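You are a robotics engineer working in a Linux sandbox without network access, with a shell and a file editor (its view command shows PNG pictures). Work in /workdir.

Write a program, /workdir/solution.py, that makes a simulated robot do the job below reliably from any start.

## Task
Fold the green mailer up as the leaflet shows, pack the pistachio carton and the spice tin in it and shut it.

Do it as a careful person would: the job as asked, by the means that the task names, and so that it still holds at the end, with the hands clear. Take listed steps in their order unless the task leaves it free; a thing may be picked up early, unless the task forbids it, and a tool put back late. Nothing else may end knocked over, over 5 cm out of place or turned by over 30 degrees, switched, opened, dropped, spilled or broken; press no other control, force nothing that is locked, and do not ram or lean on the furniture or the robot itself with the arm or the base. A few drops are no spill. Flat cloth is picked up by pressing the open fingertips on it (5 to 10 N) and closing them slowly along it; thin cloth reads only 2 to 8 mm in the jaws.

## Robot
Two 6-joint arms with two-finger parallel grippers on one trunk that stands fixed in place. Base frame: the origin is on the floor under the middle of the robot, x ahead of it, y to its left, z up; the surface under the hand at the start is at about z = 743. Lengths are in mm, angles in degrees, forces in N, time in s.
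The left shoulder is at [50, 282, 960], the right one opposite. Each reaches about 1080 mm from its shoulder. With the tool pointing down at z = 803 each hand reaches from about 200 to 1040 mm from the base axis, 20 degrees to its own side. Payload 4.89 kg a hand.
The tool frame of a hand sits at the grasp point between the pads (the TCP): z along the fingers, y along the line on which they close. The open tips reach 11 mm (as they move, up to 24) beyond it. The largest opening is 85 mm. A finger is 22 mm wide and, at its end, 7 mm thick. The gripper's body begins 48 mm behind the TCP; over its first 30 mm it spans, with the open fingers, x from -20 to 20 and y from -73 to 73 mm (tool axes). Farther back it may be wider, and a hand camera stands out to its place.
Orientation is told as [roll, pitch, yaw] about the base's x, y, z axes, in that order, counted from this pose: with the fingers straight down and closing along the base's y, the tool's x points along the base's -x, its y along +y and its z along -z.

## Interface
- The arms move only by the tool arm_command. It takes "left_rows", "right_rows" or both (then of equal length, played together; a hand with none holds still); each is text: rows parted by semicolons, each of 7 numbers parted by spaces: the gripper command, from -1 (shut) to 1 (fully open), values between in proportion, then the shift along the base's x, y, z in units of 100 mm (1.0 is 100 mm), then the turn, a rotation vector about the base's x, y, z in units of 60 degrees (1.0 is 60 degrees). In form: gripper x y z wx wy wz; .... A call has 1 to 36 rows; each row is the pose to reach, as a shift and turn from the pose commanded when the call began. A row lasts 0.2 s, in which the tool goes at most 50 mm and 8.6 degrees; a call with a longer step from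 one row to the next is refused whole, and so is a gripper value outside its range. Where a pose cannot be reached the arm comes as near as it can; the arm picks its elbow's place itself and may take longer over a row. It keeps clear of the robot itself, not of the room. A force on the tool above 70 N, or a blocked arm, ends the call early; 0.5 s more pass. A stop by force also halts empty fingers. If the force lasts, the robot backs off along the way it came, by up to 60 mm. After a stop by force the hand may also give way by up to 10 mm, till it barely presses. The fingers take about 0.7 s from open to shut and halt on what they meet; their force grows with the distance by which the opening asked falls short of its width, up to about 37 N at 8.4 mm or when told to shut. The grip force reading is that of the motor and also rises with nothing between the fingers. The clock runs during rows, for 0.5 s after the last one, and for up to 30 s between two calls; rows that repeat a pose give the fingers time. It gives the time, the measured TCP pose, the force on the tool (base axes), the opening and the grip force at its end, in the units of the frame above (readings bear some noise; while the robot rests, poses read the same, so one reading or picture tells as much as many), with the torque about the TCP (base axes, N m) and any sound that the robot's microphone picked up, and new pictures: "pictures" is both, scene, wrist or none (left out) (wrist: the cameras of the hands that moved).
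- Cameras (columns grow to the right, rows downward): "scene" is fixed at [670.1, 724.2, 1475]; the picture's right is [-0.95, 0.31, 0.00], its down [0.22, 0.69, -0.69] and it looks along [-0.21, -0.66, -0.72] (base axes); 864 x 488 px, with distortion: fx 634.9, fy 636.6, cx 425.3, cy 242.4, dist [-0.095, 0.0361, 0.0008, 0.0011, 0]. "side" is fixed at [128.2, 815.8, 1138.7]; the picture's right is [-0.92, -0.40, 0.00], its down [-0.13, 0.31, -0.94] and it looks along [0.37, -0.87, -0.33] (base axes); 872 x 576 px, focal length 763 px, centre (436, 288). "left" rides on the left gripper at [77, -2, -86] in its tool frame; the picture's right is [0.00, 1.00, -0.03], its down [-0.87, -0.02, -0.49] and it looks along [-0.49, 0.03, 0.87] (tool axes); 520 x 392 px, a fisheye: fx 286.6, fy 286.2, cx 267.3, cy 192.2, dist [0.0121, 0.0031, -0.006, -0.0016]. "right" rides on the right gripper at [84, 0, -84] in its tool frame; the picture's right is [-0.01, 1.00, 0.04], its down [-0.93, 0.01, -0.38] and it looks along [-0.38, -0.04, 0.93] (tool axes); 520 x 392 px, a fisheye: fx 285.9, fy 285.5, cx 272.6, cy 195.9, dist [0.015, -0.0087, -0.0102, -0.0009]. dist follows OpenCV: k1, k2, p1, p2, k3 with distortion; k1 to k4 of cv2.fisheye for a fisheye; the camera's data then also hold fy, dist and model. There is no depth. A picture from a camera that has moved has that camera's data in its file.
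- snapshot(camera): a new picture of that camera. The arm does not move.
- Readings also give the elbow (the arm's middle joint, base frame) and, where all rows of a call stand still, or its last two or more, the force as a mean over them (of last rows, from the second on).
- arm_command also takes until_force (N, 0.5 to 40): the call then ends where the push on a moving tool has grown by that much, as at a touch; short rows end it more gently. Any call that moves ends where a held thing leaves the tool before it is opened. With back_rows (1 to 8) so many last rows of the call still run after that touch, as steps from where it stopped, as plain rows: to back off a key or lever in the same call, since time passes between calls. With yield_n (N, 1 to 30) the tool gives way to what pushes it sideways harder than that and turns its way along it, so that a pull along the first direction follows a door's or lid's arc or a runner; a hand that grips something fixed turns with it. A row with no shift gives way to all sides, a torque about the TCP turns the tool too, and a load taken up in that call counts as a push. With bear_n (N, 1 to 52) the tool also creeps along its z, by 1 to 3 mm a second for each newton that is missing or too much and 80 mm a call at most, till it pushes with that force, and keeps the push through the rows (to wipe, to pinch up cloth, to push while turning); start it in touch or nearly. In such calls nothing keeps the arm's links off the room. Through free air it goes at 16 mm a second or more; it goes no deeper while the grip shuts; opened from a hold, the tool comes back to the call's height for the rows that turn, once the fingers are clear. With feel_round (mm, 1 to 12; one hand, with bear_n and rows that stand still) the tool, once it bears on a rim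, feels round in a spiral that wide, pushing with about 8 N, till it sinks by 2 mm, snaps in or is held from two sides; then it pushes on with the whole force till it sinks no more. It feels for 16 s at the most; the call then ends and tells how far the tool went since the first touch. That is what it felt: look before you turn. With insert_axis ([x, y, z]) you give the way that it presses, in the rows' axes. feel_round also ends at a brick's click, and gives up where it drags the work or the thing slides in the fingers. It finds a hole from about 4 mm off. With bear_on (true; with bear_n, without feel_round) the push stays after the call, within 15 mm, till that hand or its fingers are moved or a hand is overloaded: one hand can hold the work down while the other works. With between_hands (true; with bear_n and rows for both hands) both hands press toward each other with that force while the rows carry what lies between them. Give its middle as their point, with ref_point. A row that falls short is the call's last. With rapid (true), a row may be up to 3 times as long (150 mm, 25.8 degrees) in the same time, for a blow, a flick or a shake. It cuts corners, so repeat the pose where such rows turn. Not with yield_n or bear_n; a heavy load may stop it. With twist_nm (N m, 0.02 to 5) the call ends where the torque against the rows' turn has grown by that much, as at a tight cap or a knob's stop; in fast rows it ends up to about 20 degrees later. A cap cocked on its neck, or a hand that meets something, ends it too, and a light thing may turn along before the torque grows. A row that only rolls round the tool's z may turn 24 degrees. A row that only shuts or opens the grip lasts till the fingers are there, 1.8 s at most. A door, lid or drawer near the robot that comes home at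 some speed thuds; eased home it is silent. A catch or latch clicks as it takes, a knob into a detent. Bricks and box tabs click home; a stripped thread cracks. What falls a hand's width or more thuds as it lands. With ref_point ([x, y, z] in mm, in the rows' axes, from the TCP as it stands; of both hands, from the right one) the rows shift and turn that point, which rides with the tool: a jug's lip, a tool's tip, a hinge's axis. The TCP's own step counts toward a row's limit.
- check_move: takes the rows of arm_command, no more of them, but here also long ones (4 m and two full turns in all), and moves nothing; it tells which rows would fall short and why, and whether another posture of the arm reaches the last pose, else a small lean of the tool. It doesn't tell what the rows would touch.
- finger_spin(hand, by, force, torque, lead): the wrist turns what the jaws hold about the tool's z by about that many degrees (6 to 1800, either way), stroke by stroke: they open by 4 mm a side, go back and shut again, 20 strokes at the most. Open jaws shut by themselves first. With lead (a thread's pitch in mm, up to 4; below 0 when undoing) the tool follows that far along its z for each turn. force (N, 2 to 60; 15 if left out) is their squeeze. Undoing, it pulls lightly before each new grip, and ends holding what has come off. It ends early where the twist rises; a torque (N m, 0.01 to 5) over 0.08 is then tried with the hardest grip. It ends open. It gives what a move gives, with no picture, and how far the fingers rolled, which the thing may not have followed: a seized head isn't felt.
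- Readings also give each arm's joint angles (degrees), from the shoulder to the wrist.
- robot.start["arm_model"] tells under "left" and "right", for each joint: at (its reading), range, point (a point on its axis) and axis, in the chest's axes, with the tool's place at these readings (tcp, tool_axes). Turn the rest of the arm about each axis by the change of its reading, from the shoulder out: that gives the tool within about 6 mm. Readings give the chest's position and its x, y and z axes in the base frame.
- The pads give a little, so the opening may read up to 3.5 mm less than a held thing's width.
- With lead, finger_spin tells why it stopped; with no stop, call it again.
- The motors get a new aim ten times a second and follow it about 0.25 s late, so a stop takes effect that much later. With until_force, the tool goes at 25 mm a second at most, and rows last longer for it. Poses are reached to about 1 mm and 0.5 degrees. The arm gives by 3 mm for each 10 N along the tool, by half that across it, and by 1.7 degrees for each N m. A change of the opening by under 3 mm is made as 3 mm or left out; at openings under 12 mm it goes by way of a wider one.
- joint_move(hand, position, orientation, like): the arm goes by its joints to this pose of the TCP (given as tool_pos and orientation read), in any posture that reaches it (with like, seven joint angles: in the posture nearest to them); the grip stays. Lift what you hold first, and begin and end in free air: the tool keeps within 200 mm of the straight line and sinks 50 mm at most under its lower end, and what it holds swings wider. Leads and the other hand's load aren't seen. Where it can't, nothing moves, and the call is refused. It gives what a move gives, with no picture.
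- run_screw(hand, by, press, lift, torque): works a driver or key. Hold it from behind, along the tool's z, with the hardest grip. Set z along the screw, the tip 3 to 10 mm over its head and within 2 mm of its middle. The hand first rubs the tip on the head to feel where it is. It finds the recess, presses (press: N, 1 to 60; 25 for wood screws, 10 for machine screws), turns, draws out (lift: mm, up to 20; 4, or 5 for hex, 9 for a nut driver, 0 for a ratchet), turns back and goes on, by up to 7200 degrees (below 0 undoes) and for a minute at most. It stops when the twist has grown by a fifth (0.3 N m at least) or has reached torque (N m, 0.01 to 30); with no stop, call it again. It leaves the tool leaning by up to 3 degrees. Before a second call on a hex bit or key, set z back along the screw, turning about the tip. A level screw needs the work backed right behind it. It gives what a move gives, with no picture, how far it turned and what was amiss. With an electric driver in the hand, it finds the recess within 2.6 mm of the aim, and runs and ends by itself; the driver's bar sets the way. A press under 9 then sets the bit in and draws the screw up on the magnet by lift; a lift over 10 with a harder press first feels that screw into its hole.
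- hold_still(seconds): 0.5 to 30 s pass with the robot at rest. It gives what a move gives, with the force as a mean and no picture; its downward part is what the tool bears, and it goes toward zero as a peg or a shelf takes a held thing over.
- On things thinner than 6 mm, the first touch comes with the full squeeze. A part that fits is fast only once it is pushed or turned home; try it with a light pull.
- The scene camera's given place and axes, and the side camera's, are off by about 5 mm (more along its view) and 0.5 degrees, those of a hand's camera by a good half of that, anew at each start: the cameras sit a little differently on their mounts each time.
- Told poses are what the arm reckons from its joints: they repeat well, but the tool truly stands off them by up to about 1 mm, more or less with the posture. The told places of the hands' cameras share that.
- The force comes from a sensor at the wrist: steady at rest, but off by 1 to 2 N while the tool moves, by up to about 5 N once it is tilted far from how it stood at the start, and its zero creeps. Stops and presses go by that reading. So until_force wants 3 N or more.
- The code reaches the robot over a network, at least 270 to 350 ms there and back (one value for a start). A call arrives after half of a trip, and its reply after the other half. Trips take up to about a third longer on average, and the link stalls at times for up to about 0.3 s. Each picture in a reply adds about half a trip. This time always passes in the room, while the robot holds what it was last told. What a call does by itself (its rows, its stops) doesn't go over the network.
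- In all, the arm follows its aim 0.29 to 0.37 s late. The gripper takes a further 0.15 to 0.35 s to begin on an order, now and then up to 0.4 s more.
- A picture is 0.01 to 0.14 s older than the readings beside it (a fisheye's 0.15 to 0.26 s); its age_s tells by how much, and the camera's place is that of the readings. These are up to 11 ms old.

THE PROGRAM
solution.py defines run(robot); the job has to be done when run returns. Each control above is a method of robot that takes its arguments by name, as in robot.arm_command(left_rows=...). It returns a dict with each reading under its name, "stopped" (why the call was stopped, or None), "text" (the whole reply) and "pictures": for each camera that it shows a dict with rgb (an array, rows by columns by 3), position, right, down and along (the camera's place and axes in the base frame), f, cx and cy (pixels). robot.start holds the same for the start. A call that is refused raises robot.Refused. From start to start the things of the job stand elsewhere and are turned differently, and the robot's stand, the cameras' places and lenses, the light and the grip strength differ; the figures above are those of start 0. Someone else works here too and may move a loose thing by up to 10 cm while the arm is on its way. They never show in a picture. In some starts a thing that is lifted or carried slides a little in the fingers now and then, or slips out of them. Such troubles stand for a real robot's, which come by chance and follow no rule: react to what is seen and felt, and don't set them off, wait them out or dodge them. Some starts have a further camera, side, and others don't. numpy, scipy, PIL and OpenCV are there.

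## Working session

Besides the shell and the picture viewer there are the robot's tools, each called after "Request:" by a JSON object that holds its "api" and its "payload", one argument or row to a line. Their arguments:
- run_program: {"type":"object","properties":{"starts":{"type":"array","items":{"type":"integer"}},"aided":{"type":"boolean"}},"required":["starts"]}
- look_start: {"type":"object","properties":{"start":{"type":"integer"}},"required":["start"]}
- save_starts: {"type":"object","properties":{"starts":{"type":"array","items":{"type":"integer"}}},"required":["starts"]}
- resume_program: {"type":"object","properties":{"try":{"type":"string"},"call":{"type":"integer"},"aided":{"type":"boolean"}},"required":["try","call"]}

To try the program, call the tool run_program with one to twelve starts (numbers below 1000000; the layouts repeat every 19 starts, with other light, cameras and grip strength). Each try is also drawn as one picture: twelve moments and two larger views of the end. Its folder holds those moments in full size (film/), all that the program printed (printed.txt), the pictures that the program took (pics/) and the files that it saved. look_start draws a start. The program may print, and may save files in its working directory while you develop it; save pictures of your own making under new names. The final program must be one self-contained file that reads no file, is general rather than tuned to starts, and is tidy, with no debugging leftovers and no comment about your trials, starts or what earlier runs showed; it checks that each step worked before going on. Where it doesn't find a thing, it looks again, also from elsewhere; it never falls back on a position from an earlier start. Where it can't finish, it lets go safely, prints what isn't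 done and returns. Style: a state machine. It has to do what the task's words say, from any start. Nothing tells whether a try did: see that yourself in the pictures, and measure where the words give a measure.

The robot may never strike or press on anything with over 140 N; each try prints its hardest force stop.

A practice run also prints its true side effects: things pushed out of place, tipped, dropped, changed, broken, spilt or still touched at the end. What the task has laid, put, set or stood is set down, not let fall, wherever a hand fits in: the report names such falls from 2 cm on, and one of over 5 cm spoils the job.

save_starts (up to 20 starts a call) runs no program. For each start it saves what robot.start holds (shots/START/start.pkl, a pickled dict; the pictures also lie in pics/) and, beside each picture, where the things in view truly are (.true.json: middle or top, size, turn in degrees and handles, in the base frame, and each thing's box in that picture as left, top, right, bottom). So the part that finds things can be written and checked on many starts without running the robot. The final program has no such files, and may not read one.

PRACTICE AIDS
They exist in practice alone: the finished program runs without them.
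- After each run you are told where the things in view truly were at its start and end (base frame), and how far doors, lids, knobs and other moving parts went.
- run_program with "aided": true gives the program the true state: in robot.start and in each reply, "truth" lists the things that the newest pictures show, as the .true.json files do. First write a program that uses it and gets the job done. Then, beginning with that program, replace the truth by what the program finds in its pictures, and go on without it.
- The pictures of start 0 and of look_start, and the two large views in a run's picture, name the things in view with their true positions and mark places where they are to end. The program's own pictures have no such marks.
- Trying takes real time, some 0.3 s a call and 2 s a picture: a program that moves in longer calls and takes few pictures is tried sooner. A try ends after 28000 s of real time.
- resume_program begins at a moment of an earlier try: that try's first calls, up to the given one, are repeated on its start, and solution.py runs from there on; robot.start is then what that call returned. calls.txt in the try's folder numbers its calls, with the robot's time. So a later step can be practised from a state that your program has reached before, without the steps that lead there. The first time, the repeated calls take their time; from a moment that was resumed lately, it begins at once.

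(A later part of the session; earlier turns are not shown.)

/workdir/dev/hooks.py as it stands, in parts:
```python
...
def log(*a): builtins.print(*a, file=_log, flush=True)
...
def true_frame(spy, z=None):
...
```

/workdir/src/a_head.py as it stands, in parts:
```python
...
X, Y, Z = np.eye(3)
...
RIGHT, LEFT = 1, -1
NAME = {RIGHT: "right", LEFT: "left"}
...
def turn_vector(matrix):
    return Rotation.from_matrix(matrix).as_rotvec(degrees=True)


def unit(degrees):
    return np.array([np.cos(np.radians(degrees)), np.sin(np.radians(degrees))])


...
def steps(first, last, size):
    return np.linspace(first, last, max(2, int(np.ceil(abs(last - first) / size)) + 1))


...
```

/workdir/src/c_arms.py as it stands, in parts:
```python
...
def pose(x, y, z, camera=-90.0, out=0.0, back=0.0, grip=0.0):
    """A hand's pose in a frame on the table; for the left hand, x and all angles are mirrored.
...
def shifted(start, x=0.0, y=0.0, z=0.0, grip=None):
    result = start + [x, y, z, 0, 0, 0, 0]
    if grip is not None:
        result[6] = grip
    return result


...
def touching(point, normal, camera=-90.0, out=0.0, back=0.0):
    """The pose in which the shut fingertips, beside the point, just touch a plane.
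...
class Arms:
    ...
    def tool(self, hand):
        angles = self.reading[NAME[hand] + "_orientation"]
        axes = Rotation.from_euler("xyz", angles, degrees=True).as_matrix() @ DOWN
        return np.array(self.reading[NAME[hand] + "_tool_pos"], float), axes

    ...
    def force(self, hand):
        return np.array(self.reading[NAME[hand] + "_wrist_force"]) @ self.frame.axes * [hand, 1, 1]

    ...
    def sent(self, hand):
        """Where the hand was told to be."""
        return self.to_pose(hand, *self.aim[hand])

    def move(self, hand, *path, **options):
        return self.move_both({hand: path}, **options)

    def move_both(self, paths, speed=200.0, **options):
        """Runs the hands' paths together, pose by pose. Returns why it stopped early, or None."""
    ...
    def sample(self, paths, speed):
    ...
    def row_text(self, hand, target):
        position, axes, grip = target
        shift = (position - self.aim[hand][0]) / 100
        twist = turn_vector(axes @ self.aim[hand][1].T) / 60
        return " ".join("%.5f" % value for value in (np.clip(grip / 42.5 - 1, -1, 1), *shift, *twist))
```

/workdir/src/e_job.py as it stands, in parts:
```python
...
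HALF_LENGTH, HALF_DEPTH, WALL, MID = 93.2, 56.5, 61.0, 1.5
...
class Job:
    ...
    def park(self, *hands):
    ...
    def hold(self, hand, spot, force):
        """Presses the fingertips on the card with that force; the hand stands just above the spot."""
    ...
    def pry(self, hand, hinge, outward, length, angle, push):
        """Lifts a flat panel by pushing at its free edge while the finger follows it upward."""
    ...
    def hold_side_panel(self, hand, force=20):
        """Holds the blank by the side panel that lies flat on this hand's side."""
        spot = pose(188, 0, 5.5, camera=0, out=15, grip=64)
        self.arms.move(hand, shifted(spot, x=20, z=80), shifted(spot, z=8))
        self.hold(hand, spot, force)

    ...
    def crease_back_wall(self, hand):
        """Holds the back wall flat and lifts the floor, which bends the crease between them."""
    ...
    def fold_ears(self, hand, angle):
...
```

```bash
cd /workdir && cat src/a_head.py src/c_arms.py src/e_job.py && cat mk dev/main.py dev/hooks.py
```

```text
"""Folds the green mailer, packs the pistachio carton and the spice tin in it and shuts it."""
import cv2
import numpy as np
from scipy import ndimage, optimize
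from scipy.spatial.transform import Rotation

X, Y, Z = np.eye(3)
DOWN = np.diag([-1.0, 1.0, -1.0])
RIGHT, LEFT = 1, -1
NAME = {RIGHT: "right", LEFT: "left"}


class Failed(Exception):
    """A step did not work."""


def turn(axis, degrees):
    return Rotation.from_rotvec(np.asarray(axis, float) * degrees, degrees=True).as_matrix()


def turn_vector(matrix):
    return Rotation.from_matrix(matrix).as_rotvec(degrees=True)


def unit(degrees):
    return np.array([np.cos(np.radians(degrees)), np.sin(np.radians(degrees))])


def wrap(degrees, period=360.0):
    return (degrees + period / 2) % period - period / 2


def steps(first, last, size):
    return np.linspace(first, last, max(2, int(np.ceil(abs(last - first) / size)) + 1))


class Frame:
    """A frame on the table top, turned by yaw about the base's z."""

    def __init__(self, origin, yaw):
        self.origin = np.array(origin, float)
        self.yaw = float(yaw)
        self.axes = turn(Z, yaw)

    def to_base(self, points):
        return np.asarray(points, float) @ self.axes.T + self.origin

    def from_base(self, points):
        return (np.asarray(points, float) - self.origin) @ self.axes

    def moved(self, x=0.0, y=0.0, yaw=0.0, z=0.0):
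        return Frame(self.to_base([x, y, z]), self.yaw + yaw)


# ---------------------------------------------------------------------------------------------
# The arms
# ---------------------------------------------------------------------------------------------

PAD_HALF_WIDTH, PAD_THICKNESS = 10.5, 6.3
GIVE_DOWN, GIVE_ACROSS = 0.32, 0.37  # mm for each newton at the fingertips


def pose(x, y, z, camera=-90.0, out=0.0, back=0.0, grip=0.0):
    """A hand's pose in a frame on the table; for the left hand, x and all angles are mirrored.

    x, y, z is the point between the fingertips, camera the bearing of the hand's camera, out and
    back how far the wrist leans toward +x and +y, and grip the opening.
    """
    return np.array([x, y, z, camera, out, back, grip], float)


def shifted(start, x=0.0, y=0.0, z=0.0, grip=None):
    result = start + [x, y, z, 0, 0, 0, 0]
    if grip is not None:
        result[6] = grip
    return result


def tool_axes(camera, out, back):
    return turn([-back, out, 0], 1) @ turn(Z, camera + 180) @ DOWN


def tip_reach(grip):
    """How far the fingertips stand beyond the TCP; the fingers swing on 57.5 mm links."""
    return np.sqrt(57.5 ** 2 - (grip / 2 - 5.7) ** 2) - 33.0


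def touching(point, normal, camera=-90.0, out=0.0, back=0.0):
    """The pose in which the shut fingertips, beside the point, just touch a plane.

    The normal points from the fingers into the plane.
    """
    normal = np.asarray(normal, float)
    x, y, _ = np.abs(normal @ tool_axes(camera, out, back))
    return pose(*(point - normal * (PAD_HALF_WIDTH * x + PAD_THICKNESS * y)), camera, out, back)


class Arms:
    """Moves both hands along paths of poses given in self.frame."""

    def __init__(self, robot):
        self.robot = robot
        self.reading = robot.start
        self.frame = Frame([0, 0, 0], -90)
        self.aim = {}
        for hand in NAME:
            self.aim[hand] = (*self.tool(hand), min(85.0, self.opening(hand)))

    def tool(self, hand):
        angles = self.reading[NAME[hand] + "_orientation"]
        axes = Rotation.from_euler("xyz", angles, degrees=True).as_matrix() @ DOWN
        return np.array(self.reading[NAME[hand] + "_tool_pos"], float), axes

    def opening(self, hand):
        return self.reading[NAME[hand] + "_grip_width"]

    def force(self, hand):
        return np.array(self.reading[NAME[hand] + "_wrist_force"]) @ self.frame.axes * [hand, 1, 1]

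    def to_tool(self, hand, where):
        axes = np.diag([hand, 1, 1]) @ tool_axes(*where[3:6]) @ np.diag([1, hand, 1])
        axes = self.frame.axes @ axes
        tip = self.frame.to_base(where[:3] * [hand, 1, 1])
        return tip - axes[:, 2] * tip_reach(where[6]), axes, where[6]

    def to_pose(self, hand, position, axes, grip):
        tip = self.frame.from_base(position + axes[:, 2] * tip_reach(grip)) * [hand, 1, 1]
        axes = np.diag([hand, 1, 1]) @ self.frame.axes.T @ axes @ np.diag([1, hand, 1])
        wrist = -axes[:, 2]
        aside = np.hypot(wrist[0], wrist[1]) + 1e-9
        out, back = wrist[:2] / aside * np.degrees(np.arctan2(aside, wrist[2]))
        upright = turn([back, -out, 0], 1) @ axes
        camera = wrap(np.degrees(np.arctan2(upright[1, 0], upright[0, 0])) + 70) - 70
        return pose(*tip, camera, out, back, grip)

    def at(self, hand):
        """Where the hand is."""
        return self.to_pose(hand, *self.tool(hand), self.opening(hand))

    def sent(self, hand):
        """Where the hand was told to be."""
        return self.to_pose(hand, *self.aim[hand])

    def move(self, hand, *path, **options):
        return self.move_both({hand: path}, **options)

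    def move_both(self, paths, speed=200.0, **options):
        """Runs the hands' paths together, pose by pose. Returns why it stopped early, or None."""
        rows = self.sample(paths, speed)
        for first in range(0, len(rows), 20):
            part = rows[first:first + 20]
            texts = {NAME[hand] + "_rows": "; ".join(self.row_text(hand, row[hand]) for row in part)
                     for hand in paths}
            self.reading = self.robot.arm_command(**texts, **options)
            self.aim.update(part[-1])
            if self.reading["stopped"]:
                for hand in NAME:
                    self.aim[hand] = (*self.tool(hand), self.aim[hand][2])
                return self.reading["stopped"]
        return None

    def sample(self, paths, speed):
        rows = []
        here = {hand: self.sent(hand) for hand in paths}
        for index in range(max(len(path) for path in paths.values())):
            there = {hand: path[min(index, len(path) - 1)] for hand, path in paths.items()}
            count = 1.0
            for hand in paths:
                change = there[hand] - here[hand]
                count = max(count, np.linalg.norm(change[:3]) / (0.2 * speed),
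                            (abs(change[3]) + np.linalg.norm(change[4:6])) / 8.3,
                            abs(change[6]) / (0.2 * min(speed, 100.0)))
            count = int(np.ceil(count))
            for share in np.arange(1, count + 1) / count:
                rows.append({hand: self.to_tool(hand, here[hand] + share * (there[hand] - here[hand]))
                             for hand in paths})
            here = there
        return rows

    def row_text(self, hand, target):
        position, axes, grip = target
        shift = (position - self.aim[hand][0]) / 100
        twist = turn_vector(axes @ self.aim[hand][1].T) / 60
        return " ".join("%.5f" % value for value in (np.clip(grip / 42.5 - 1, -1, 1), *shift, *twist))


# ---------------------------------------------------------------------------------------------
# The job
# ---------------------------------------------------------------------------------------------

HALF_LENGTH, HALF_DEPTH, WALL, MID = 93.2, 56.5, 61.0, 1.5
PARK = pose(230, -40, 200)


class Job:
    def __init__(self, robot):
        self.robot = robot
        self.arms = Arms(robot)

    # Holding and prying ------------------------------------------------------------------------

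    def park(self, *hands):
        arms = self.arms
        paths = {}
        for hand in hands or NAME:
            here = arms.sent(hand)
            wrist = -tool_axes(*here[3:6])[:, 2]
            clear = shifted(here, *(wrist * np.clip(120 - here[2], 0, 90)))
            paths[hand] = [clear, PARK]
        arms.move_both(paths)

    def hold(self, hand, spot, force):
        """Presses the fingertips on the card with that force; the hand stands just above the spot."""
        arms = self.arms
        free = arms.force(hand)[2]
        lean = spot[4:6]
        skew = -0.11 * np.sin(np.radians(2 * lean))
        target = shifted(spot, *(skew * force), -GIVE_DOWN * force)
        arms.move(hand, spot, target, speed=30)
        for _ in range(3):
            missing = force - (arms.force(hand)[2] - free)
            if abs(missing) < 0.2 * force:
                return
            target = shifted(target, z=-np.clip(GIVE_DOWN * missing, -5, 5))
            arms.move(hand, target, speed=30)
        raise Failed("the hand does not bear on the card")

    def pry(self, hand, hinge, outward, length, angle, push):
        """Lifts a flat panel by pushing at its free edge while the finger follows it upward."""
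        arms = self.arms
        outward = np.asarray(outward, float)
        camera = 0 if outward[1] else -90

        def on_edge(radius, degrees, level):
            c, s = unit(degrees)
            point = np.append(hinge + outward * (radius * c + MID * s + PAD_THICKNESS),
                              level + radius * s + MID * (1 - c))
            return pose(*point, camera)

        arms.move(hand, on_edge(length + 9, 0, 60), on_edge(length + 9, 0, 8))
        free = arms.force(hand)
        arms.move(hand, on_edge(length + 7, 0, -2.5), speed=25)
        level = arms.at(hand)[2] - 0.3
        for depth in (1.5, 3.5, 5.5, 7.5):
            arms.move(hand, on_edge(length - depth, 0, level), speed=20)
            if (arms.force(hand) - free)[:2] @ outward > 2.5:
                break
        else:
            raise Failed("the finger does not meet the card's edge")
        radius = (arms.at(hand)[:2] - hinge) @ outward - PAD_THICKNESS
        path = [on_edge(radius - GIVE_ACROSS * push * np.interp(a, [0, 8], [0.6, 1]), a, level)
                for a in steps(0, angle, 4)]
        arms.move(hand, *path, speed=80)
        pressing = (arms.force(hand) - free) @ np.append(outward * unit(angle)[0], unit(angle)[1])
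        path = [on_edge(radius - GIVE_ACROSS * push * np.interp(a, [0.5 * angle, angle], [0.2, 1]), a, level)
                for a in steps(angle, 0.5 * angle, 6)]
        arms.move(hand, *path, on_edge(radius + 12, 0.45 * angle, level), speed=80)
        return pressing > 0.3 * push

    def hold_side_panel(self, hand, force=20):
        """Holds the blank by the side panel that lies flat on this hand's side."""
        spot = pose(188, 0, 5.5, camera=0, out=15, grip=64)
        self.arms.move(hand, shifted(spot, x=20, z=80), shifted(spot, z=8))
        self.hold(hand, spot, force)

    # The walls ---------------------------------------------------------------------------------

    def crease_back_wall(self, hand):
        """Holds the back wall flat and lifts the floor, which bends the crease between them."""
        arms, other = self.arms, -hand
        spot = touching([15, 82, 3], -Z, camera=0, out=30)
        arms.move(other, shifted(spot, z=100), shifted(spot, z=8))
        self.hold(other, spot, 28)
        lifted = self.pry(hand, np.array([-25, HALF_DEPTH]), -Y[:2], 173.5, 48, 7)
        arms.move_both({hand: [shifted(arms.sent(hand), y=-10, z=60)],
                        other: [shifted(arms.sent(other), z=100)]})
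        return lifted

    def fold_back_wall(self, hand, angle):
        arms, other = self.arms, -hand
        spot = pose(188, 0, 5.5, camera=0, out=15, grip=64)
        rocking = [shifted(spot, y=92 * (1 - unit(a)[0]), z=92 * unit(a)[1]) for a in (60, 40, 30, 20, 10, 4)]
        arms.move(other, *rocking[:2])
        arms.move(other, *rocking[2:], speed=60)
        self.hold(other, spot, 22)

        def behind(a):
            c, s = unit(a)
            radius = np.interp(a, [100, 150], [205, 110])
            x, out = np.interp(a, [100, 150], [52, 10]), np.interp(a, [100, 150], [58, 20])
            point = np.array([x, HALF_DEPTH + radius * c + MID * s, MID + radius * s - MID * c])
            return touching(point, [0, -s, c], camera=-180, out=out)

        start = behind(5.5)
        arms.move(hand, shifted(start, x=130, y=-60, z=150), shifted(start, x=70, z=100), shifted(start, x=50))
        arms.move(hand, start, speed=80)
        for a0, a1 in ((8, 25), (30, 45), (50, 70), (75, 100), (105, 140), (145, angle)):
            arms.move(hand, *[behind(a) for a in steps(a0, a1, 6)], speed=110)
        arms.move(hand, *[behind(a) for a in steps(angle, 65, 8)], speed=140)
        arms.move(hand, shifted(arms.sent(hand), x=130, z=30), pose(230, 0, 230, -140, 30))

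    def fold_front_wall(self, hand, angle):
        arms, other = self.arms, -hand
        spot = touching([68, 20, 3], -Z, out=40)
        arms.move(other, shifted(arms.sent(other), z=100), shifted(spot, x=80, y=-30, z=100), shifted(spot, y=-20, z=20), shifted(spot, z=8))
        self.hold(other, spot, 34)
        lifted = self.pry(hand, np.array([-28, -HALF_DEPTH]), -Y[:2], 60.5, 56, 11)

        def before(a):
            c, s = unit(a)
            radius = np.interp(a, [15, 50], [44, 48])
            back, out = np.interp(a, [70, 150], [-42, 0]), np.interp(a, [70, 150], [0, 15])
            point = np.array([25, -HALF_DEPTH - radius * c - MID * s, MID + radius * s - MID * c])
            return touching(point, [0, s, c], camera=0, out=out, back=back - 8 * (a > 70) * (a - 70) / 80)

        start = before(16)
        arms.move(hand, shifted(start, y=-35, z=20), shifted(start, y=-30))
        arms.move(hand, start, speed=60)
        for a0, a1 in ((20, 45), (50, 90), (95, 130), (135, angle)):
            arms.move(hand, *[before(a) for a in steps(a0, a1, 10)], speed=60)
        arms.move(hand, *[before(a) for a in steps(angle, 60, 12)], speed=80)
        arms.move(hand, shifted(arms.sent(hand), y=-30, z=20))
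        arms.move(other, shifted(spot, z=10), shifted(spot, x=10, y=-20, z=25))

    def fold_ears(self, hand, angle):
        arms = self.arms
        self.hold_side_panel(-hand)

        def outside(a, end):
            """end is 1 for the back ear and -1 for the front ear."""
            c, s = unit(a)
            radius = 41
            out = np.interp(a, [45, 130], [45, 0]) if end > 0 else 0
            back = np.interp(a, [45, 130], [0, -25]) if end > 0 else 0
            point = np.array([90 + radius * c + MID * s, end * (HALF_DEPTH + 2 - radius * s + MID * c), 20 if end > 0 else 26])
            return touching(point, [-s, -end * c, 0], out=out, back=back)

        for end in (1, -1):
            start = outside(-20, end)
            arms.move(hand, shifted(start, x=70, z=90), shifted(start, x=35, z=10), start)
            for a0, a1 in ((-10, 45), (50, 90), (95, 130), (135, angle)):
                arms.move(hand, *[outside(a, end) for a in steps(a0, a1, 12)], speed=60)
            arms.move(hand, *[outside(a, end) for a in steps(angle, 55, 15)], speed=80)
            arms.move(hand, shifted(arms.sent(hand), x=40, z=30))
        self.park()

    def raise_side(self, hand):
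        arms, other = self.arms, -hand
        spot = touching([25, -8, 3], -Z, out=12, back=-5)
        arms.move(other, shifted(spot, x=30, y=-25, z=130), shifted(spot, z=8))
        self.hold(other, spot, 30)
        lifted = self.pry(hand, np.array([157.0, 0]), X[:2], 64, 68, 8)

        def under(outer, inner, reach, out):
            c, s = unit(outer + inner)
            x, z = np.array([HALF_LENGTH, MID]) + WALL * unit(outer) + reach * unit(outer + inner)
            return touching(np.array([x + MID * s, -6, z - MID * c]), [-s, 0, c], out=out)

        start = under(0, 13, 52, 42)
        arms.move(hand, shifted(start, x=35, z=20), shifted(start, x=30))
        arms.move(hand, start, speed=60)
        arms.move(hand, under(0, 25, 48, 42), under(10, 35, 46, 42), under(20, 38, 46, 42), speed=60)
        arms.move(hand, *[under(a, 38, 46, 42) for a in steps(30, 60, 10)], speed=80)
        arms.move(hand, *[under(a, 38, 46, 42 - (a - 60) / 2) for a in steps(70, 90, 10)], speed=80)
        arms.move(hand, under(90, 50, 46, 20), under(90, 62, 46, 15), speed=60)

        def astride(inner, gap):
            """The inner finger bears on the inner wall, the outer one stands gap off the outer wall."""
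            c, s = unit(90 + inner)
            out = np.interp(inner, [100, 150], [15, 0])
            edge = np.array([86.4, 62.6]) + 41 * unit(90 + inner) + MID * np.array([s, -c])
            across = unit(-out)
            grip = (np.array([HALF_LENGTH + MID + gap, 55]) - edge) @ across
            x, z = edge + across * grip / 2
            return pose(x, -6, z, out=out, grip=grip)

        for inner, gap in ((65, 12), (80, 10), (95, 6), (110, 3), (125, 2), (140, 1), (155, 1), (170, 1), (180, 0)):
            arms.move(hand, astride(inner, gap), speed=30)
        arms.move(hand, shifted(arms.sent(hand), grip=0))
        arms.move(hand, shifted(arms.sent(hand), grip=30))
        arms.move(hand, shifted(arms.sent(hand), z=60))
        self.park()


#!/bin/bash
cd /workdir; cat src/[a-y]_*.py dev/hooks.py dev/main.py > solution.py; python3 -m py_compile solution.py
def main(job, spy):
    def see():
        spy.snapshot(camera='side'); job.arms.frame = true_frame(spy)
    see(); job.park()
    log(job.crease_back_wall(RIGHT))
    job.fold_back_wall(RIGHT, 165); job.park(); see()
    job.fold_front_wall(RIGHT, 160); job.park(); see()
# ---- dev hooks
import sys, pickle, builtins, re, traceback
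np.set_printoptions(suppress=True, linewidth=200)
_log = open('log.txt', 'w'); _rec = []
def log(*a): builtins.print(*a, file=_log, flush=True)
SHORT = {'front wall':'F','back wall':'B','lid':'Lid','tuck flap':'T','left lid wing':'WL','right lid wing':'WR','left front ear':'eFL','right front ear':'eFR','left back ear':'eBL','right back ear':'eBR','left outer wall':'oL','left wall top':'tL','left inner wall':'iL','right outer wall':'oR','right wall top':'tR','right inner wall':'iR'}
class Spy:
    def __init__(s, robot):
        s.r = robot; s.start = robot.start; s.Refused = robot.Refused; s.job = None; s.T = {}; s.n = 0; s.take(robot.start)
    def take(s, rep):
        s.now = {o['name'].replace('green mailer ', ''): o for o in rep.get('truth') or []}; s.T.update(s.now)
    def __getattr__(s, name):
        def call(**kw):
            rep = getattr(s.r, name)(**kw); s.take(rep); s.n += 1
            f = sys._getframe(1); tags = []
            while f:
                if f.f_code.co_name not in ('move', 'move_both', 'run', 'main', '<lambda>') and f.f_globals is globals(): tags.append(f.f_code.co_name)
                f = f.f_back
            a = s.job.arms
            _rec.append(dict(n=s.n, call=name, tag='<'.join(tags[:2]), hands=[h for h in NAME if NAME[h] + '_rows' in kw], frame=(a.frame.origin.copy(), a.frame.yaw), cam=kw.get('camera'), truth=s.now,
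                rep={k: v for k, v in rep.items() if k not in ('pictures', 'truth')}))
            return rep
        return call
def true_frame(spy, z=None):
    T = spy.now; m = T['green mailer']
    src = [(0, 0)]; dst = [m['centre'][:2]]
    for n, p in (('front wall', (0, -56.5)), ('back wall', (0, 56.5)), ('left outer wall', (-93.2, 0)), ('right outer wall', (93.2, 0))):
        if n in T: src.append(p); dst.append(T[n]['pivot'][:2])
    src = np.array(src, float); dst = np.array(dst); yaw = m['yaw']
    if len(src) > 2:
        a = (src - src.mean(0)) @ [1, 1j]; b = (dst - dst.mean(0)) @ [1, 1j]
        yaw = (yaw + 2 * np.degrees(np.angle((b * a.conj()).sum()))) / 3
    o = (dst - src @ turn(Z, yaw)[:2, :2].T).mean(0)
    return Frame([*o, m['foot_top_z'][0] - .3 if z is None else z], yaw)
def run(robot):
    spy = Spy(robot); job = spy.job = Job(spy)
    try: main(job, spy)
    except Exception: log(traceback.format_exc()[-900:])
    pickle.dump(_rec, open('rec.pkl', 'wb'))
```

```bash
cd /workdir && cat dev/show.py dev/geo.py dev/cam.py; ls; ls runs
```

```text
"""show.py [run] [from:to] [draw n,n,..]"""
import sys,pickle,glob,os,re
sys.path.insert(0,'/workdir/dev'); import geo, numpy as np
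from scipy.spatial.transform import Rotation
from PIL import Image
SHORT = {'front wall':'F','back wall':'B','lid':'Lid','tuck flap':'T','left lid wing':'WL','right lid wing':'WR','left front ear':'eFL','right front ear':'eFR','left back ear':'eBL','right back ear':'eBR','left outer wall':'oL','left wall top':'tL','left inner wall':'iL','right outer wall':'oR','right wall top':'tR','right inner wall':'iR'}
def rundir(k):
    ds=sorted(glob.glob('/workdir/runs/*'),key=lambda d:int(os.path.basename(d).split('_')[0]))
    return ds[k] if k<0 else [d for d in ds if int(os.path.basename(d).split('_')[0])==k][0]
if __name__=='__main__':
    a=sys.argv[1:]+['']*3; d=rundir(int(a[0] or -1)); lo,hi=[int(v) for v in (a[1] or '0:9999').split(':')]; dr=[int(v) for v in a[2].split(',') if v]
    rec=pickle.load(open(d+'/rec.pkl','rb')); A={}; shown={}; ims=[]; last=None; lasttag=''; f=lambda v,p=0:','.join('%.*f'%(p,x) for x in np.round(v,p)+0.)
    for r in rec:
        T=r['truth']; rep=r['rep']; o,yaw=r['frame']; R=geo.rot(geo.Z,yaw)
        for n,k in SHORT.items():
            if n in T: A[k]=T[n]['now']
        if not lo<=r['n']<=hi and r['n'] not in dr: continue
        if 'left_tool_pos' not in rep: continue
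        m=T.get('green mailer'); s=''; om,Rm=o,R
        if m:
            e=np.r_[(R.T@(np.array(m['centre'])-o))[:2],m['yaw']-yaw,m['tilt']]
            if np.abs(e).max()>1.5: om=np.r_[m['centre'][:2],o[2]]; Rm=geo.rot(geo.Z,m['yaw'])
            if last is None or np.abs(e-last).max()>.9: s+=' M(%s)'%f(e); last=e
        H={}; t=''
        for h,n in ((-1,'left'),(1,'right')):
            Q=Rotation.from_euler('xyz',rep[n+'_orientation'],degrees=True).as_matrix()@np.diag([-1.,1,-1]); g=min(85,rep[n+'_grip_width']); p=np.array(rep[n+'_tool_pos'])
            H[h]=(Rm.T@(p-om),Rm.T@Q,g)
            if h in r['hands']: t+=' %s(%s g%.0f F%s %s)'%(n[0].upper(),f(R.T@(p+Q[:,2]*geo.ext(g)-o)),g,f(R.T@rep[n+'_wrist_force']),' '.join(geo.near(A,*H[h],lim=1.5)) if A else '')
        b=geo.between(H[1],H[-1])
        if b[0]<20: t+=' HANDS%s'%(b,)
        ch=' '.join('%s=%.0f'%(k,v) for k,v in A.items() if abs(v-shown.get(k,0))>=1.5); shown.update({k:v for k,v in A.items() if abs(v-shown.get(k,0))>=1.5})
        extra=[l for l in rep['text'].split('\n') if not re.match(r'(t:|left_|right_|chest|left joints|right joints)',l)]
        if lo<=r['n']<=hi: print(r['n'],(r['tag'] if r['tag']!=lasttag else '')+t,ch+s,*[l[:150] for l in extra]); lasttag=r['tag']
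        if r['n'] in dr:
            ims.append(np.vstack([geo.draw(A,[H[-1],H[1]],az,el,text=str(r['n']),size=380,scale=.9) for az,el in ((-90,12),(0,12))]))
    print(open(d+'/log.txt').read()[-2500:])
    if ims: Image.fromarray(np.hstack(ims)).save('/workdir/v/a.png')
"""Geometric models for offline clearance checks."""
import numpy as np, cv2
from scipy.spatial.transform import Rotation as Rot
X,Y,Z=np.eye(3)
def rot(a,d):
    a=np.asarray(a,float); return Rot.from_rotvec(a/np.linalg.norm(a)*np.radians(d)).as_matrix()
def ext(g): return 11+np.sqrt(57.5**2-(37-(85.4-g)/2)**2)-44
def link(name,a,b,hx,ht,pad=0):
    a=np.array(a,float); b=np.array(b,float); z=(b-a)/np.linalg.norm(b-a); x=X if abs(z[0])<.1 else Y; y=np.cross(z,x)
    return (name,(a+b)/2,np.c_[x,y,z],np.array([hx,ht,np.linalg.norm(b-a)/2+pad]),'box')
def gripper(g,cam=(82,0,-85)):
    e=ext(g); P=[]; I=np.eye(3); b=-138.4
    for s in (1,-1):
        n='+' if s>0 else '-'
        P.append(('pad'+n,np.array([0,s*(g/2+3.3),e-18.75]),I,np.array([11,3.3,18.75]),'box'))
        P.append(('plate'+n,np.array([0,s*(g/2+9.5),e-26]),I,np.array([7.5,3.2,19.5]),'box'))
        j1=np.array([0,s*(g/2+7.5),e-44.5]); j2=np.array([0,s*(g/2+25.5),e-51])
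        P.append(link('foll'+n,j1,j2,13.5,6,4))
        P.append(link('knuck'+n,j1,[0,s*13.2,b+60.9],19.5,6,5))
        o=np.array([30.6,b+54.9]); t=np.array([abs(j2[1]),j2[2]]); r1,r2=32.1,50; d=np.linalg.norm(t-o); a=(r1*r1-r2*r2+d*d)/2/d; h=np.sqrt(r1*r1-a*a); u=(t-o)/d
        k=o+a*u+h*np.array([u[1],-u[0]]); j3=np.array([0,s*k[0],k[1]])
        P.append(link('coupl'+n,j2,j3,13.5,6,4))
        P.append(link('driv'+n,[0,s*o[0],o[1]],j3,6,6))
    P.append(('palm',np.array([0,0,b+56]),I,np.array([17,24,21]),'box'))
    P.append(('base',np.array([0,0,b+40]),I,np.array([27,40,16]),'box'))
    P.append(('neck',np.array([0,0,b-10]),I,np.array([38,38,38]),'cyl'))
    P.append(('wrist',np.array([0,0,-242]),I,np.array([42,42,58]),'cyl'))
    c=np.array(cam,float); Rc=rot(Y,-25)
    P.append(('cam',c-Rc[:,2]*12,Rc,np.array([14,19,13]),'box'))
    P.append(link('brack',c-Rc[:,2]*20,[30,0,-128],10,4))
    P.append(('conn',np.array([-46,0,-100]),I,np.array([10,13,22]),'box'))
    return P
def mir(p): return [(-x,y) for x,y in p]
def miry(p): return [(x,-y) for x,y in p]
def rect(a,b,c,d): return [(a,c),(b,c),(b,d),(a,d)]
EAR=[(90,59.5),(140,59.5),(142,62),(142,100),(118,113),(90,115)]
WING=[(82,121),(92,123),(104,129),(118,142),(128,156),(135,168),(135,202),(82,221)]
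INNER=[(161.1,-54),(221,-51),(221,51),(161.1,54)]
FLAP=[(77.5,227),(77.5,263),(75,273),(68,281),(58,283)]
PANELS={'floor':(None,None,None,rect(-93.2,93.2,-56.5,56.5)),
 'F':('floor',(0,-56.5),-X,rect(-90,90,-117,-56.5)),'B':('floor',(0,56.5),X,rect(-90,90,56.5,117.6)),
 'Lid':('B',(0,117.6),X,rect(-82,82,117.6,227)),'T':('Lid',(0,227),X,FLAP+mir(FLAP)[::-1])}
for n,s,f in (('R',1,lambda p:p),('L',-1,mir)):
    PANELS.update({'eF'+n:('F',(90*s,0),-s*Y,f(miry(EAR))),'eB'+n:('B',(90*s,0),-s*Y,f(EAR)),'W'+n:('Lid',(82*s,0),-s*Y,f(WING)),
     'o'+n:('floor',(93.2*s,0),-s*Y,f(rect(93.2,154.3,-58,58))),'t'+n:('o'+n,(154.3*s,0),-s*Y,f(rect(154.3,161.1,-54,54))),'i'+n:('t'+n,(161.1*s,0),-s*Y,f(INNER))})
def frames(A):
    T={}
    for n,(par,pv,ax,poly) in PANELS.items():
        if par is None: T[n]=(np.eye(3),np.zeros(3)); continue
        R=rot(ax,A.get(n) or 0); c=np.array([*pv,1.5]); Rp,tp=T[par]
        T[n]=(Rp@R,Rp@(c-R@c)+tp)
    return T
def polys(A):
    T=frames(A); return {n:np.array([(*p,1.5) for p in PANELS[n][3]])@T[n][0].T+T[n][1] for n in T}
SAMP={}
for n,(_,_,_,poly) in PANELS.items():
    p=np.array(poly,np.float32); lo,hi=p.min(0),p.max(0)
    q=[(x,y) for x in np.arange(lo[0],hi[0],3) for y in np.arange(lo[1],hi[1],3) if cv2.pointPolygonTest(p,(float(x),float(y)),False)>0]
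    for a,b in zip(p,np.roll(p,-1,0)): q+=list(np.linspace(a,b,int(np.linalg.norm(b-a)/2)+2))
    SAMP[n]=np.c_[np.array(q),np.full(len(q),1.5)]
def sdf(part,P):
    _,c,R,h,kind=part; q=(P-c)@R
    d=np.abs(q)-h if kind=='box' else np.stack([np.hypot(q[:,0],q[:,1])-h[0],np.abs(q[:,2])-h[2]],1)
    return np.linalg.norm(np.maximum(d,0),axis=1)+np.minimum(d.max(1),0)
def place(parts,p,R): return [(n,p+R@c,R@Q,h,k) for n,c,Q,h,k in parts]
def faces(part):
    _,c,R,h,kind=part
    ring=np.array([(1,1),(-1,1),(-1,-1),(1,-1)],float) if kind=='box' else np.array([(np.cos(a),np.sin(a)) for a in np.arange(12)*np.pi/6])
    top=np.c_[ring,np.ones(len(ring))]*h@R.T+c; bot=np.c_[ring,-np.ones(len(ring))]*h@R.T+c
    return [top,bot]+[np.array([top[i-1],top[i],bot[i],bot[i-1]]) for i in range(len(ring))]
def surf(part):
    return np.vstack([np.linspace(f[i-1],f[i],5) for f in faces(part) for i in range(len(f))])
def near(A,p,R,g,lim=3):
    T=frames(A); out=[]; parts=place(gripper(g),p,R)
    for n in T:
        P=SAMP[n]@T[n][0].T+T[n][1]
        d=[(sdf(q,P).min()-1.5,q[0]) for q in parts]
        out+=['%s/%s:%.0f'%(k,n,v) for v,k in sorted(d)[:2] if v<lim]
    d=min((min(f[:,2].min() for f in faces(q)),q[0]) for q in parts)
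    if d[0]<lim: out.append('%s/table:%.0f'%(d[1],d[0]))
    return out
def between(a,b):
    A=place(gripper(a[2]),a[0],a[1]); B=place(gripper(b[2]),b[0],b[1]); S=[(q[0],surf(q)) for q in A]
    P=np.vstack([s for _,s in S]); N=sum([[n]*len(s) for n,s in S],[])
    r=[]
    for q in B:
        d=sdf(q,P); i=d.argmin(); r.append((round(d[i]),N[i],q[0]))
    return min(r)
def draw(A,hands,az,el,size=420,scale=1.0,centre=(0,0,90),text=''):
    V=rot(Z,az)@rot(Y,-el); eye,rt,up=V[:,0],V[:,1],V[:,2]
    im=np.full((size,size,3),245,np.uint8); zb=np.full((size,size),-1e9); F=[]
    for n,p in polys(A).items(): F.append((p,(90,190,110) if n[0] not in 'eWT' else (170,200,90)))
    for (p,R,g),col in zip(hands,((120,130,230),(230,130,120))):
        for q in place(gripper(g),p,R): F+=[(f,col) for f in faces(q)]
    gx,gy=np.meshgrid(np.arange(size),np.arange(size))
    for f,col in F:
        q=np.c_[(f-centre)@rt*scale+size/2,size/2-(f-centre)@up*scale,(f-centre)@eye*scale]
        n=np.cross(q[1]-q[0],q[len(q)//2]-q[0]); n/=np.linalg.norm(n)+1e-9
        m=np.zeros((size,size),np.uint8); pts=np.round(q[:,:2]).astype(np.int32); cv2.fillPoly(m,[pts],1); cv2.polylines(m,[pts],True,2,1)
        i=np.nonzero(m); d=np.clip(q[0,2]-(n[0]*(i[1]-q[0,0])+n[1]*(i[0]-q[0,1]))/(n[2] if abs(n[2])>1e-4 else 1e-4),q[:,2].min(),q[:,2].max())
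        k=d>zb[i]-.3; j=(i[0][k],i[1][k]); zb[j]=d[k]
        im[j]=np.where((m[j]==2)[:,None],np.array(col)*.3,np.array(col)*(.6+.4*abs(n[2])))
    cv2.putText(im,text,(3,12),0,.4,(0,0,0)); return im
import numpy as np, cv2, json
from PIL import Image
def load(path):
    d=json.load(open(path.replace('.png','.json')))
    d={k:(np.array(v,float) if isinstance(v,list) else v) for k,v in d.items()}
    d['rgb']=np.array(Image.open(path).convert('RGB')); return d
def project(pic,P):
    P=np.asarray(P,float); q=(P-pic['position'])@np.c_[pic['right'],pic['down'],pic['along']]
    z=q[...,2]; k=pic.get('dist'); m=pic.get('model')
    if m=='fisheye':
        r=np.hypot(q[...,0],q[...,1])+1e-9; t=np.arctan2(r,z); ok=t<1.1
        s=t*(1+k[0]*t**2+k[1]*t**4+k[2]*t**6+k[3]*t**8)/r; x=q[...,0]*s; y=q[...,1]*s
    else:
        zz=np.maximum(z,1e-3); x=q[...,0]/zz; y=q[...,1]/zz; r2=x*x+y*y; ok=(z>1)&(r2<1.5)
        if k is not None:
            s=1+k[0]*r2+k[1]*r2**2+k[4]*r2**3
            x,y=x*s+2*k[2]*x*y+k[3]*(r2+2*x*x),y*s+k[2]*(r2+2*y*y)+2*k[3]*x*y
    uv=np.stack([pic['f']*x+pic['cx'],pic.get('fy',pic['f'])*y+pic['cy']],-1)
    uv[~ok]=-1e4
    return uv
def ortho(pic,o,yaw,xr,yr,res):
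    c,s=np.cos(np.radians(yaw)),np.sin(np.radians(yaw))
    gx,gy=np.meshgrid(np.arange(xr[0],xr[1],res),np.arange(yr[1],yr[0],-res))
    P=np.stack([o[0]+c*gx-s*gy,o[1]+s*gx+c*gy,np.full_like(gx,o[2],dtype=float)],-1)
    uv=project(pic,P).astype(np.float32)
    return cv2.remap(pic['rgb'],uv[...,0],uv[...,1],cv2.INTER_CUBIC)
__pycache__
dev
last
mk
pics
runs
shots
solution.py
src
start0
v
002_start1
003_start1
004_start1
005_start1
006_start1
007_start1
008_start1
009_start1
010_start1
011_start1
012_start1
```

View /workdir/start0/pics/000_scene.png

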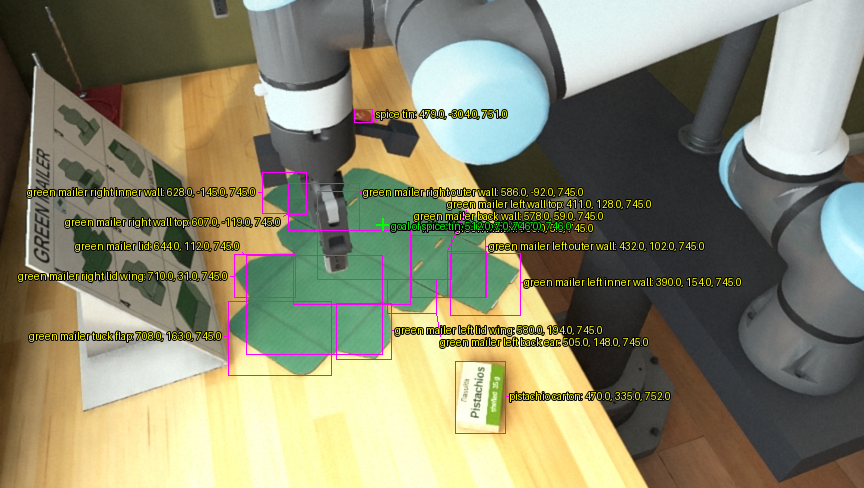

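```bash
cd /workdir && python3 - <<'E'
import re
s=open('src/c_arms.py').read()
old=s[s.index("    def move_both("):s.index("    def sample(")]
new='''    def move_both(self, paths, speed=200.0, carrying=False, **options):
        """Runs the hands' paths together, pose by pose. Returns why it stopped early, or None."""
        rows = self.sample(paths, speed)
        while rows:
            part, rows = rows[:20], rows[20:]
            texts = {NAME[hand] + "_rows": "; ".join(self.row_text(hand, row[hand]) for row in part)
                     for hand in paths}
            self.reading = self.robot.arm_command(**texts, **options)
            self.aim.update(part[-1])
            stopped = self.reading["stopped"]
            if not stopped:
                continue
            for hand in NAME if "left the tool" not in stopped else paths:
                self.aim[hand] = (*self.tool(hand), self.aim[hand][2])
            if carrying or "left the tool" not in stopped:
                return stopped
            done = np.argmin([sum(self.distance(hand, row[hand]) for hand in paths) for row in part])
            rows = part[done:] + rows
        return None

    def distance(self, hand, target):
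        position, axes, _ = self.aim[hand]
        return np.linalg.norm(target[0] - position) + 5 * np.linalg.norm(turn_vector(target[1] @ axes.T))

'''
open('src/c_arms.py','w').write(s.replace(old,new))
s=open('src/e_job.py').read()
old=s[s.index("    def crease_back_wall("):s.index("    def fold_ears(")]
new='''    def tilt_floor(self, hand):
        """Holds the back wall flat and lifts the floor, which bends the crease between them."""
        arms, other = self.arms, -hand
        spot = touching([15, 82, 3], -Z, camera=0, out=30, back=8)
        arms.move(other, shifted(spot, z=100), shifted(spot, z=8))
        self.hold(other, spot, 28)
        return self.pry(hand, np.array([-25, HALF_DEPTH]), -Y[:2], 173.5, 56, 7)

    def fold_front_wall(self, hand, angle):
        arms, other = self.arms, -hand

        def before(a):
            c, s = unit(a)
            radius = np.interp(a, [15, 50], [44, 48])
            back, out = np.interp(a, [70, 150], [-42, -8]), np.interp(a, [70, 150], [0, 15])
            point = np.array([15, -HALF_DEPTH - radius * c - MID * s, MID + radius * s - MID * c])
            return touching(point, [0, s, c], camera=0, out=out, back=back)

        start = before(16)
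        arms.move(hand, shifted(arms.sent(hand), y=-25), shifted(start, y=-40, z=20), shifted(start, y=-30))
        arms.move(hand, start, speed=60)
        spot = touching([62, 20, 3], -Z, out=40)
        arms.move(other, shifted(arms.sent(other), z=30), speed=60)
        arms.move(other, shifted(arms.sent(other), z=40), shifted(spot, y=8, z=60), shifted(spot, y=5, z=25))
        arms.move(other, shifted(spot, y=1, z=8), speed=40)
        self.hold(other, spot, 30)
        for a0, a1 in ((20, 45), (50, 90), (95, 130), (135, 142), (144, angle)):
            arms.move(hand, *[before(a) for a in steps(a0, a1, 10)], speed=60)
        arms.move(hand, *[before(a) for a in steps(angle, 60, 12)], speed=80)
        arms.move(hand, shifted(arms.sent(hand), y=-30, z=20), shifted(arms.sent(hand), y=-30, z=100))
        arms.move(other, shifted(spot, z=10), speed=60)
        arms.move(other, shifted(spot, x=60, z=100))

    def fold_back_wall(self, hand, angle):
        arms, other = self.arms, -hand
        self.hold_side_panel(other, 22)

        def behind(a):
            c, s = unit(a)
            radius = np.interp(a, [90, 130], [205, 100])
            x, out = np.interp(a, [90, 130], [52, 10]), np.interp(a, [90, 145], [58, 20])
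            point = np.array([x, HALF_DEPTH + radius * c + MID * s, MID + radius * s - MID * c])
            return touching(point, [0, -s, c], camera=-180, out=out)

        start = behind(5.5)
        arms.move(hand, shifted(start, x=130, y=-60, z=150), shifted(start, x=70, z=100), shifted(start, x=50))
        arms.move(hand, start, speed=80)
        for a0, a1 in ((8, 25), (30, 45), (50, 70), (75, 90), (95, 110), (115, 130), (135, angle)):
            arms.move(hand, *[behind(a) for a in steps(a0, a1, 6)], speed=110)
        arms.move(hand, *[behind(a) for a in steps(angle, 65, 8)], speed=140)
        arms.move(hand, shifted(arms.sent(hand), x=130, z=30), pose(230, 0, 230, -140, 30))

'''
s=s.replace(old,new)
s=s.replace("        free = arms.force(hand)[2]\n        lean","        free = np.clip(arms.force(hand)[2], -4, 4)\n        lean")
open('src/e_job.py','w').write(s)
E
cat > dev/main.py <<'E'
def main(job, spy):
    def see():
        spy.snapshot(camera='side'); job.arms.frame = true_frame(spy)
    see(); job.park()
    log(job.tilt_floor(RIGHT))
    job.fold_front_wall(RIGHT, 150); job.park(); see()
    job.fold_back_wall(RIGHT, 146); job.park(); see()
E
./mk
```

```text
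(no output)
```

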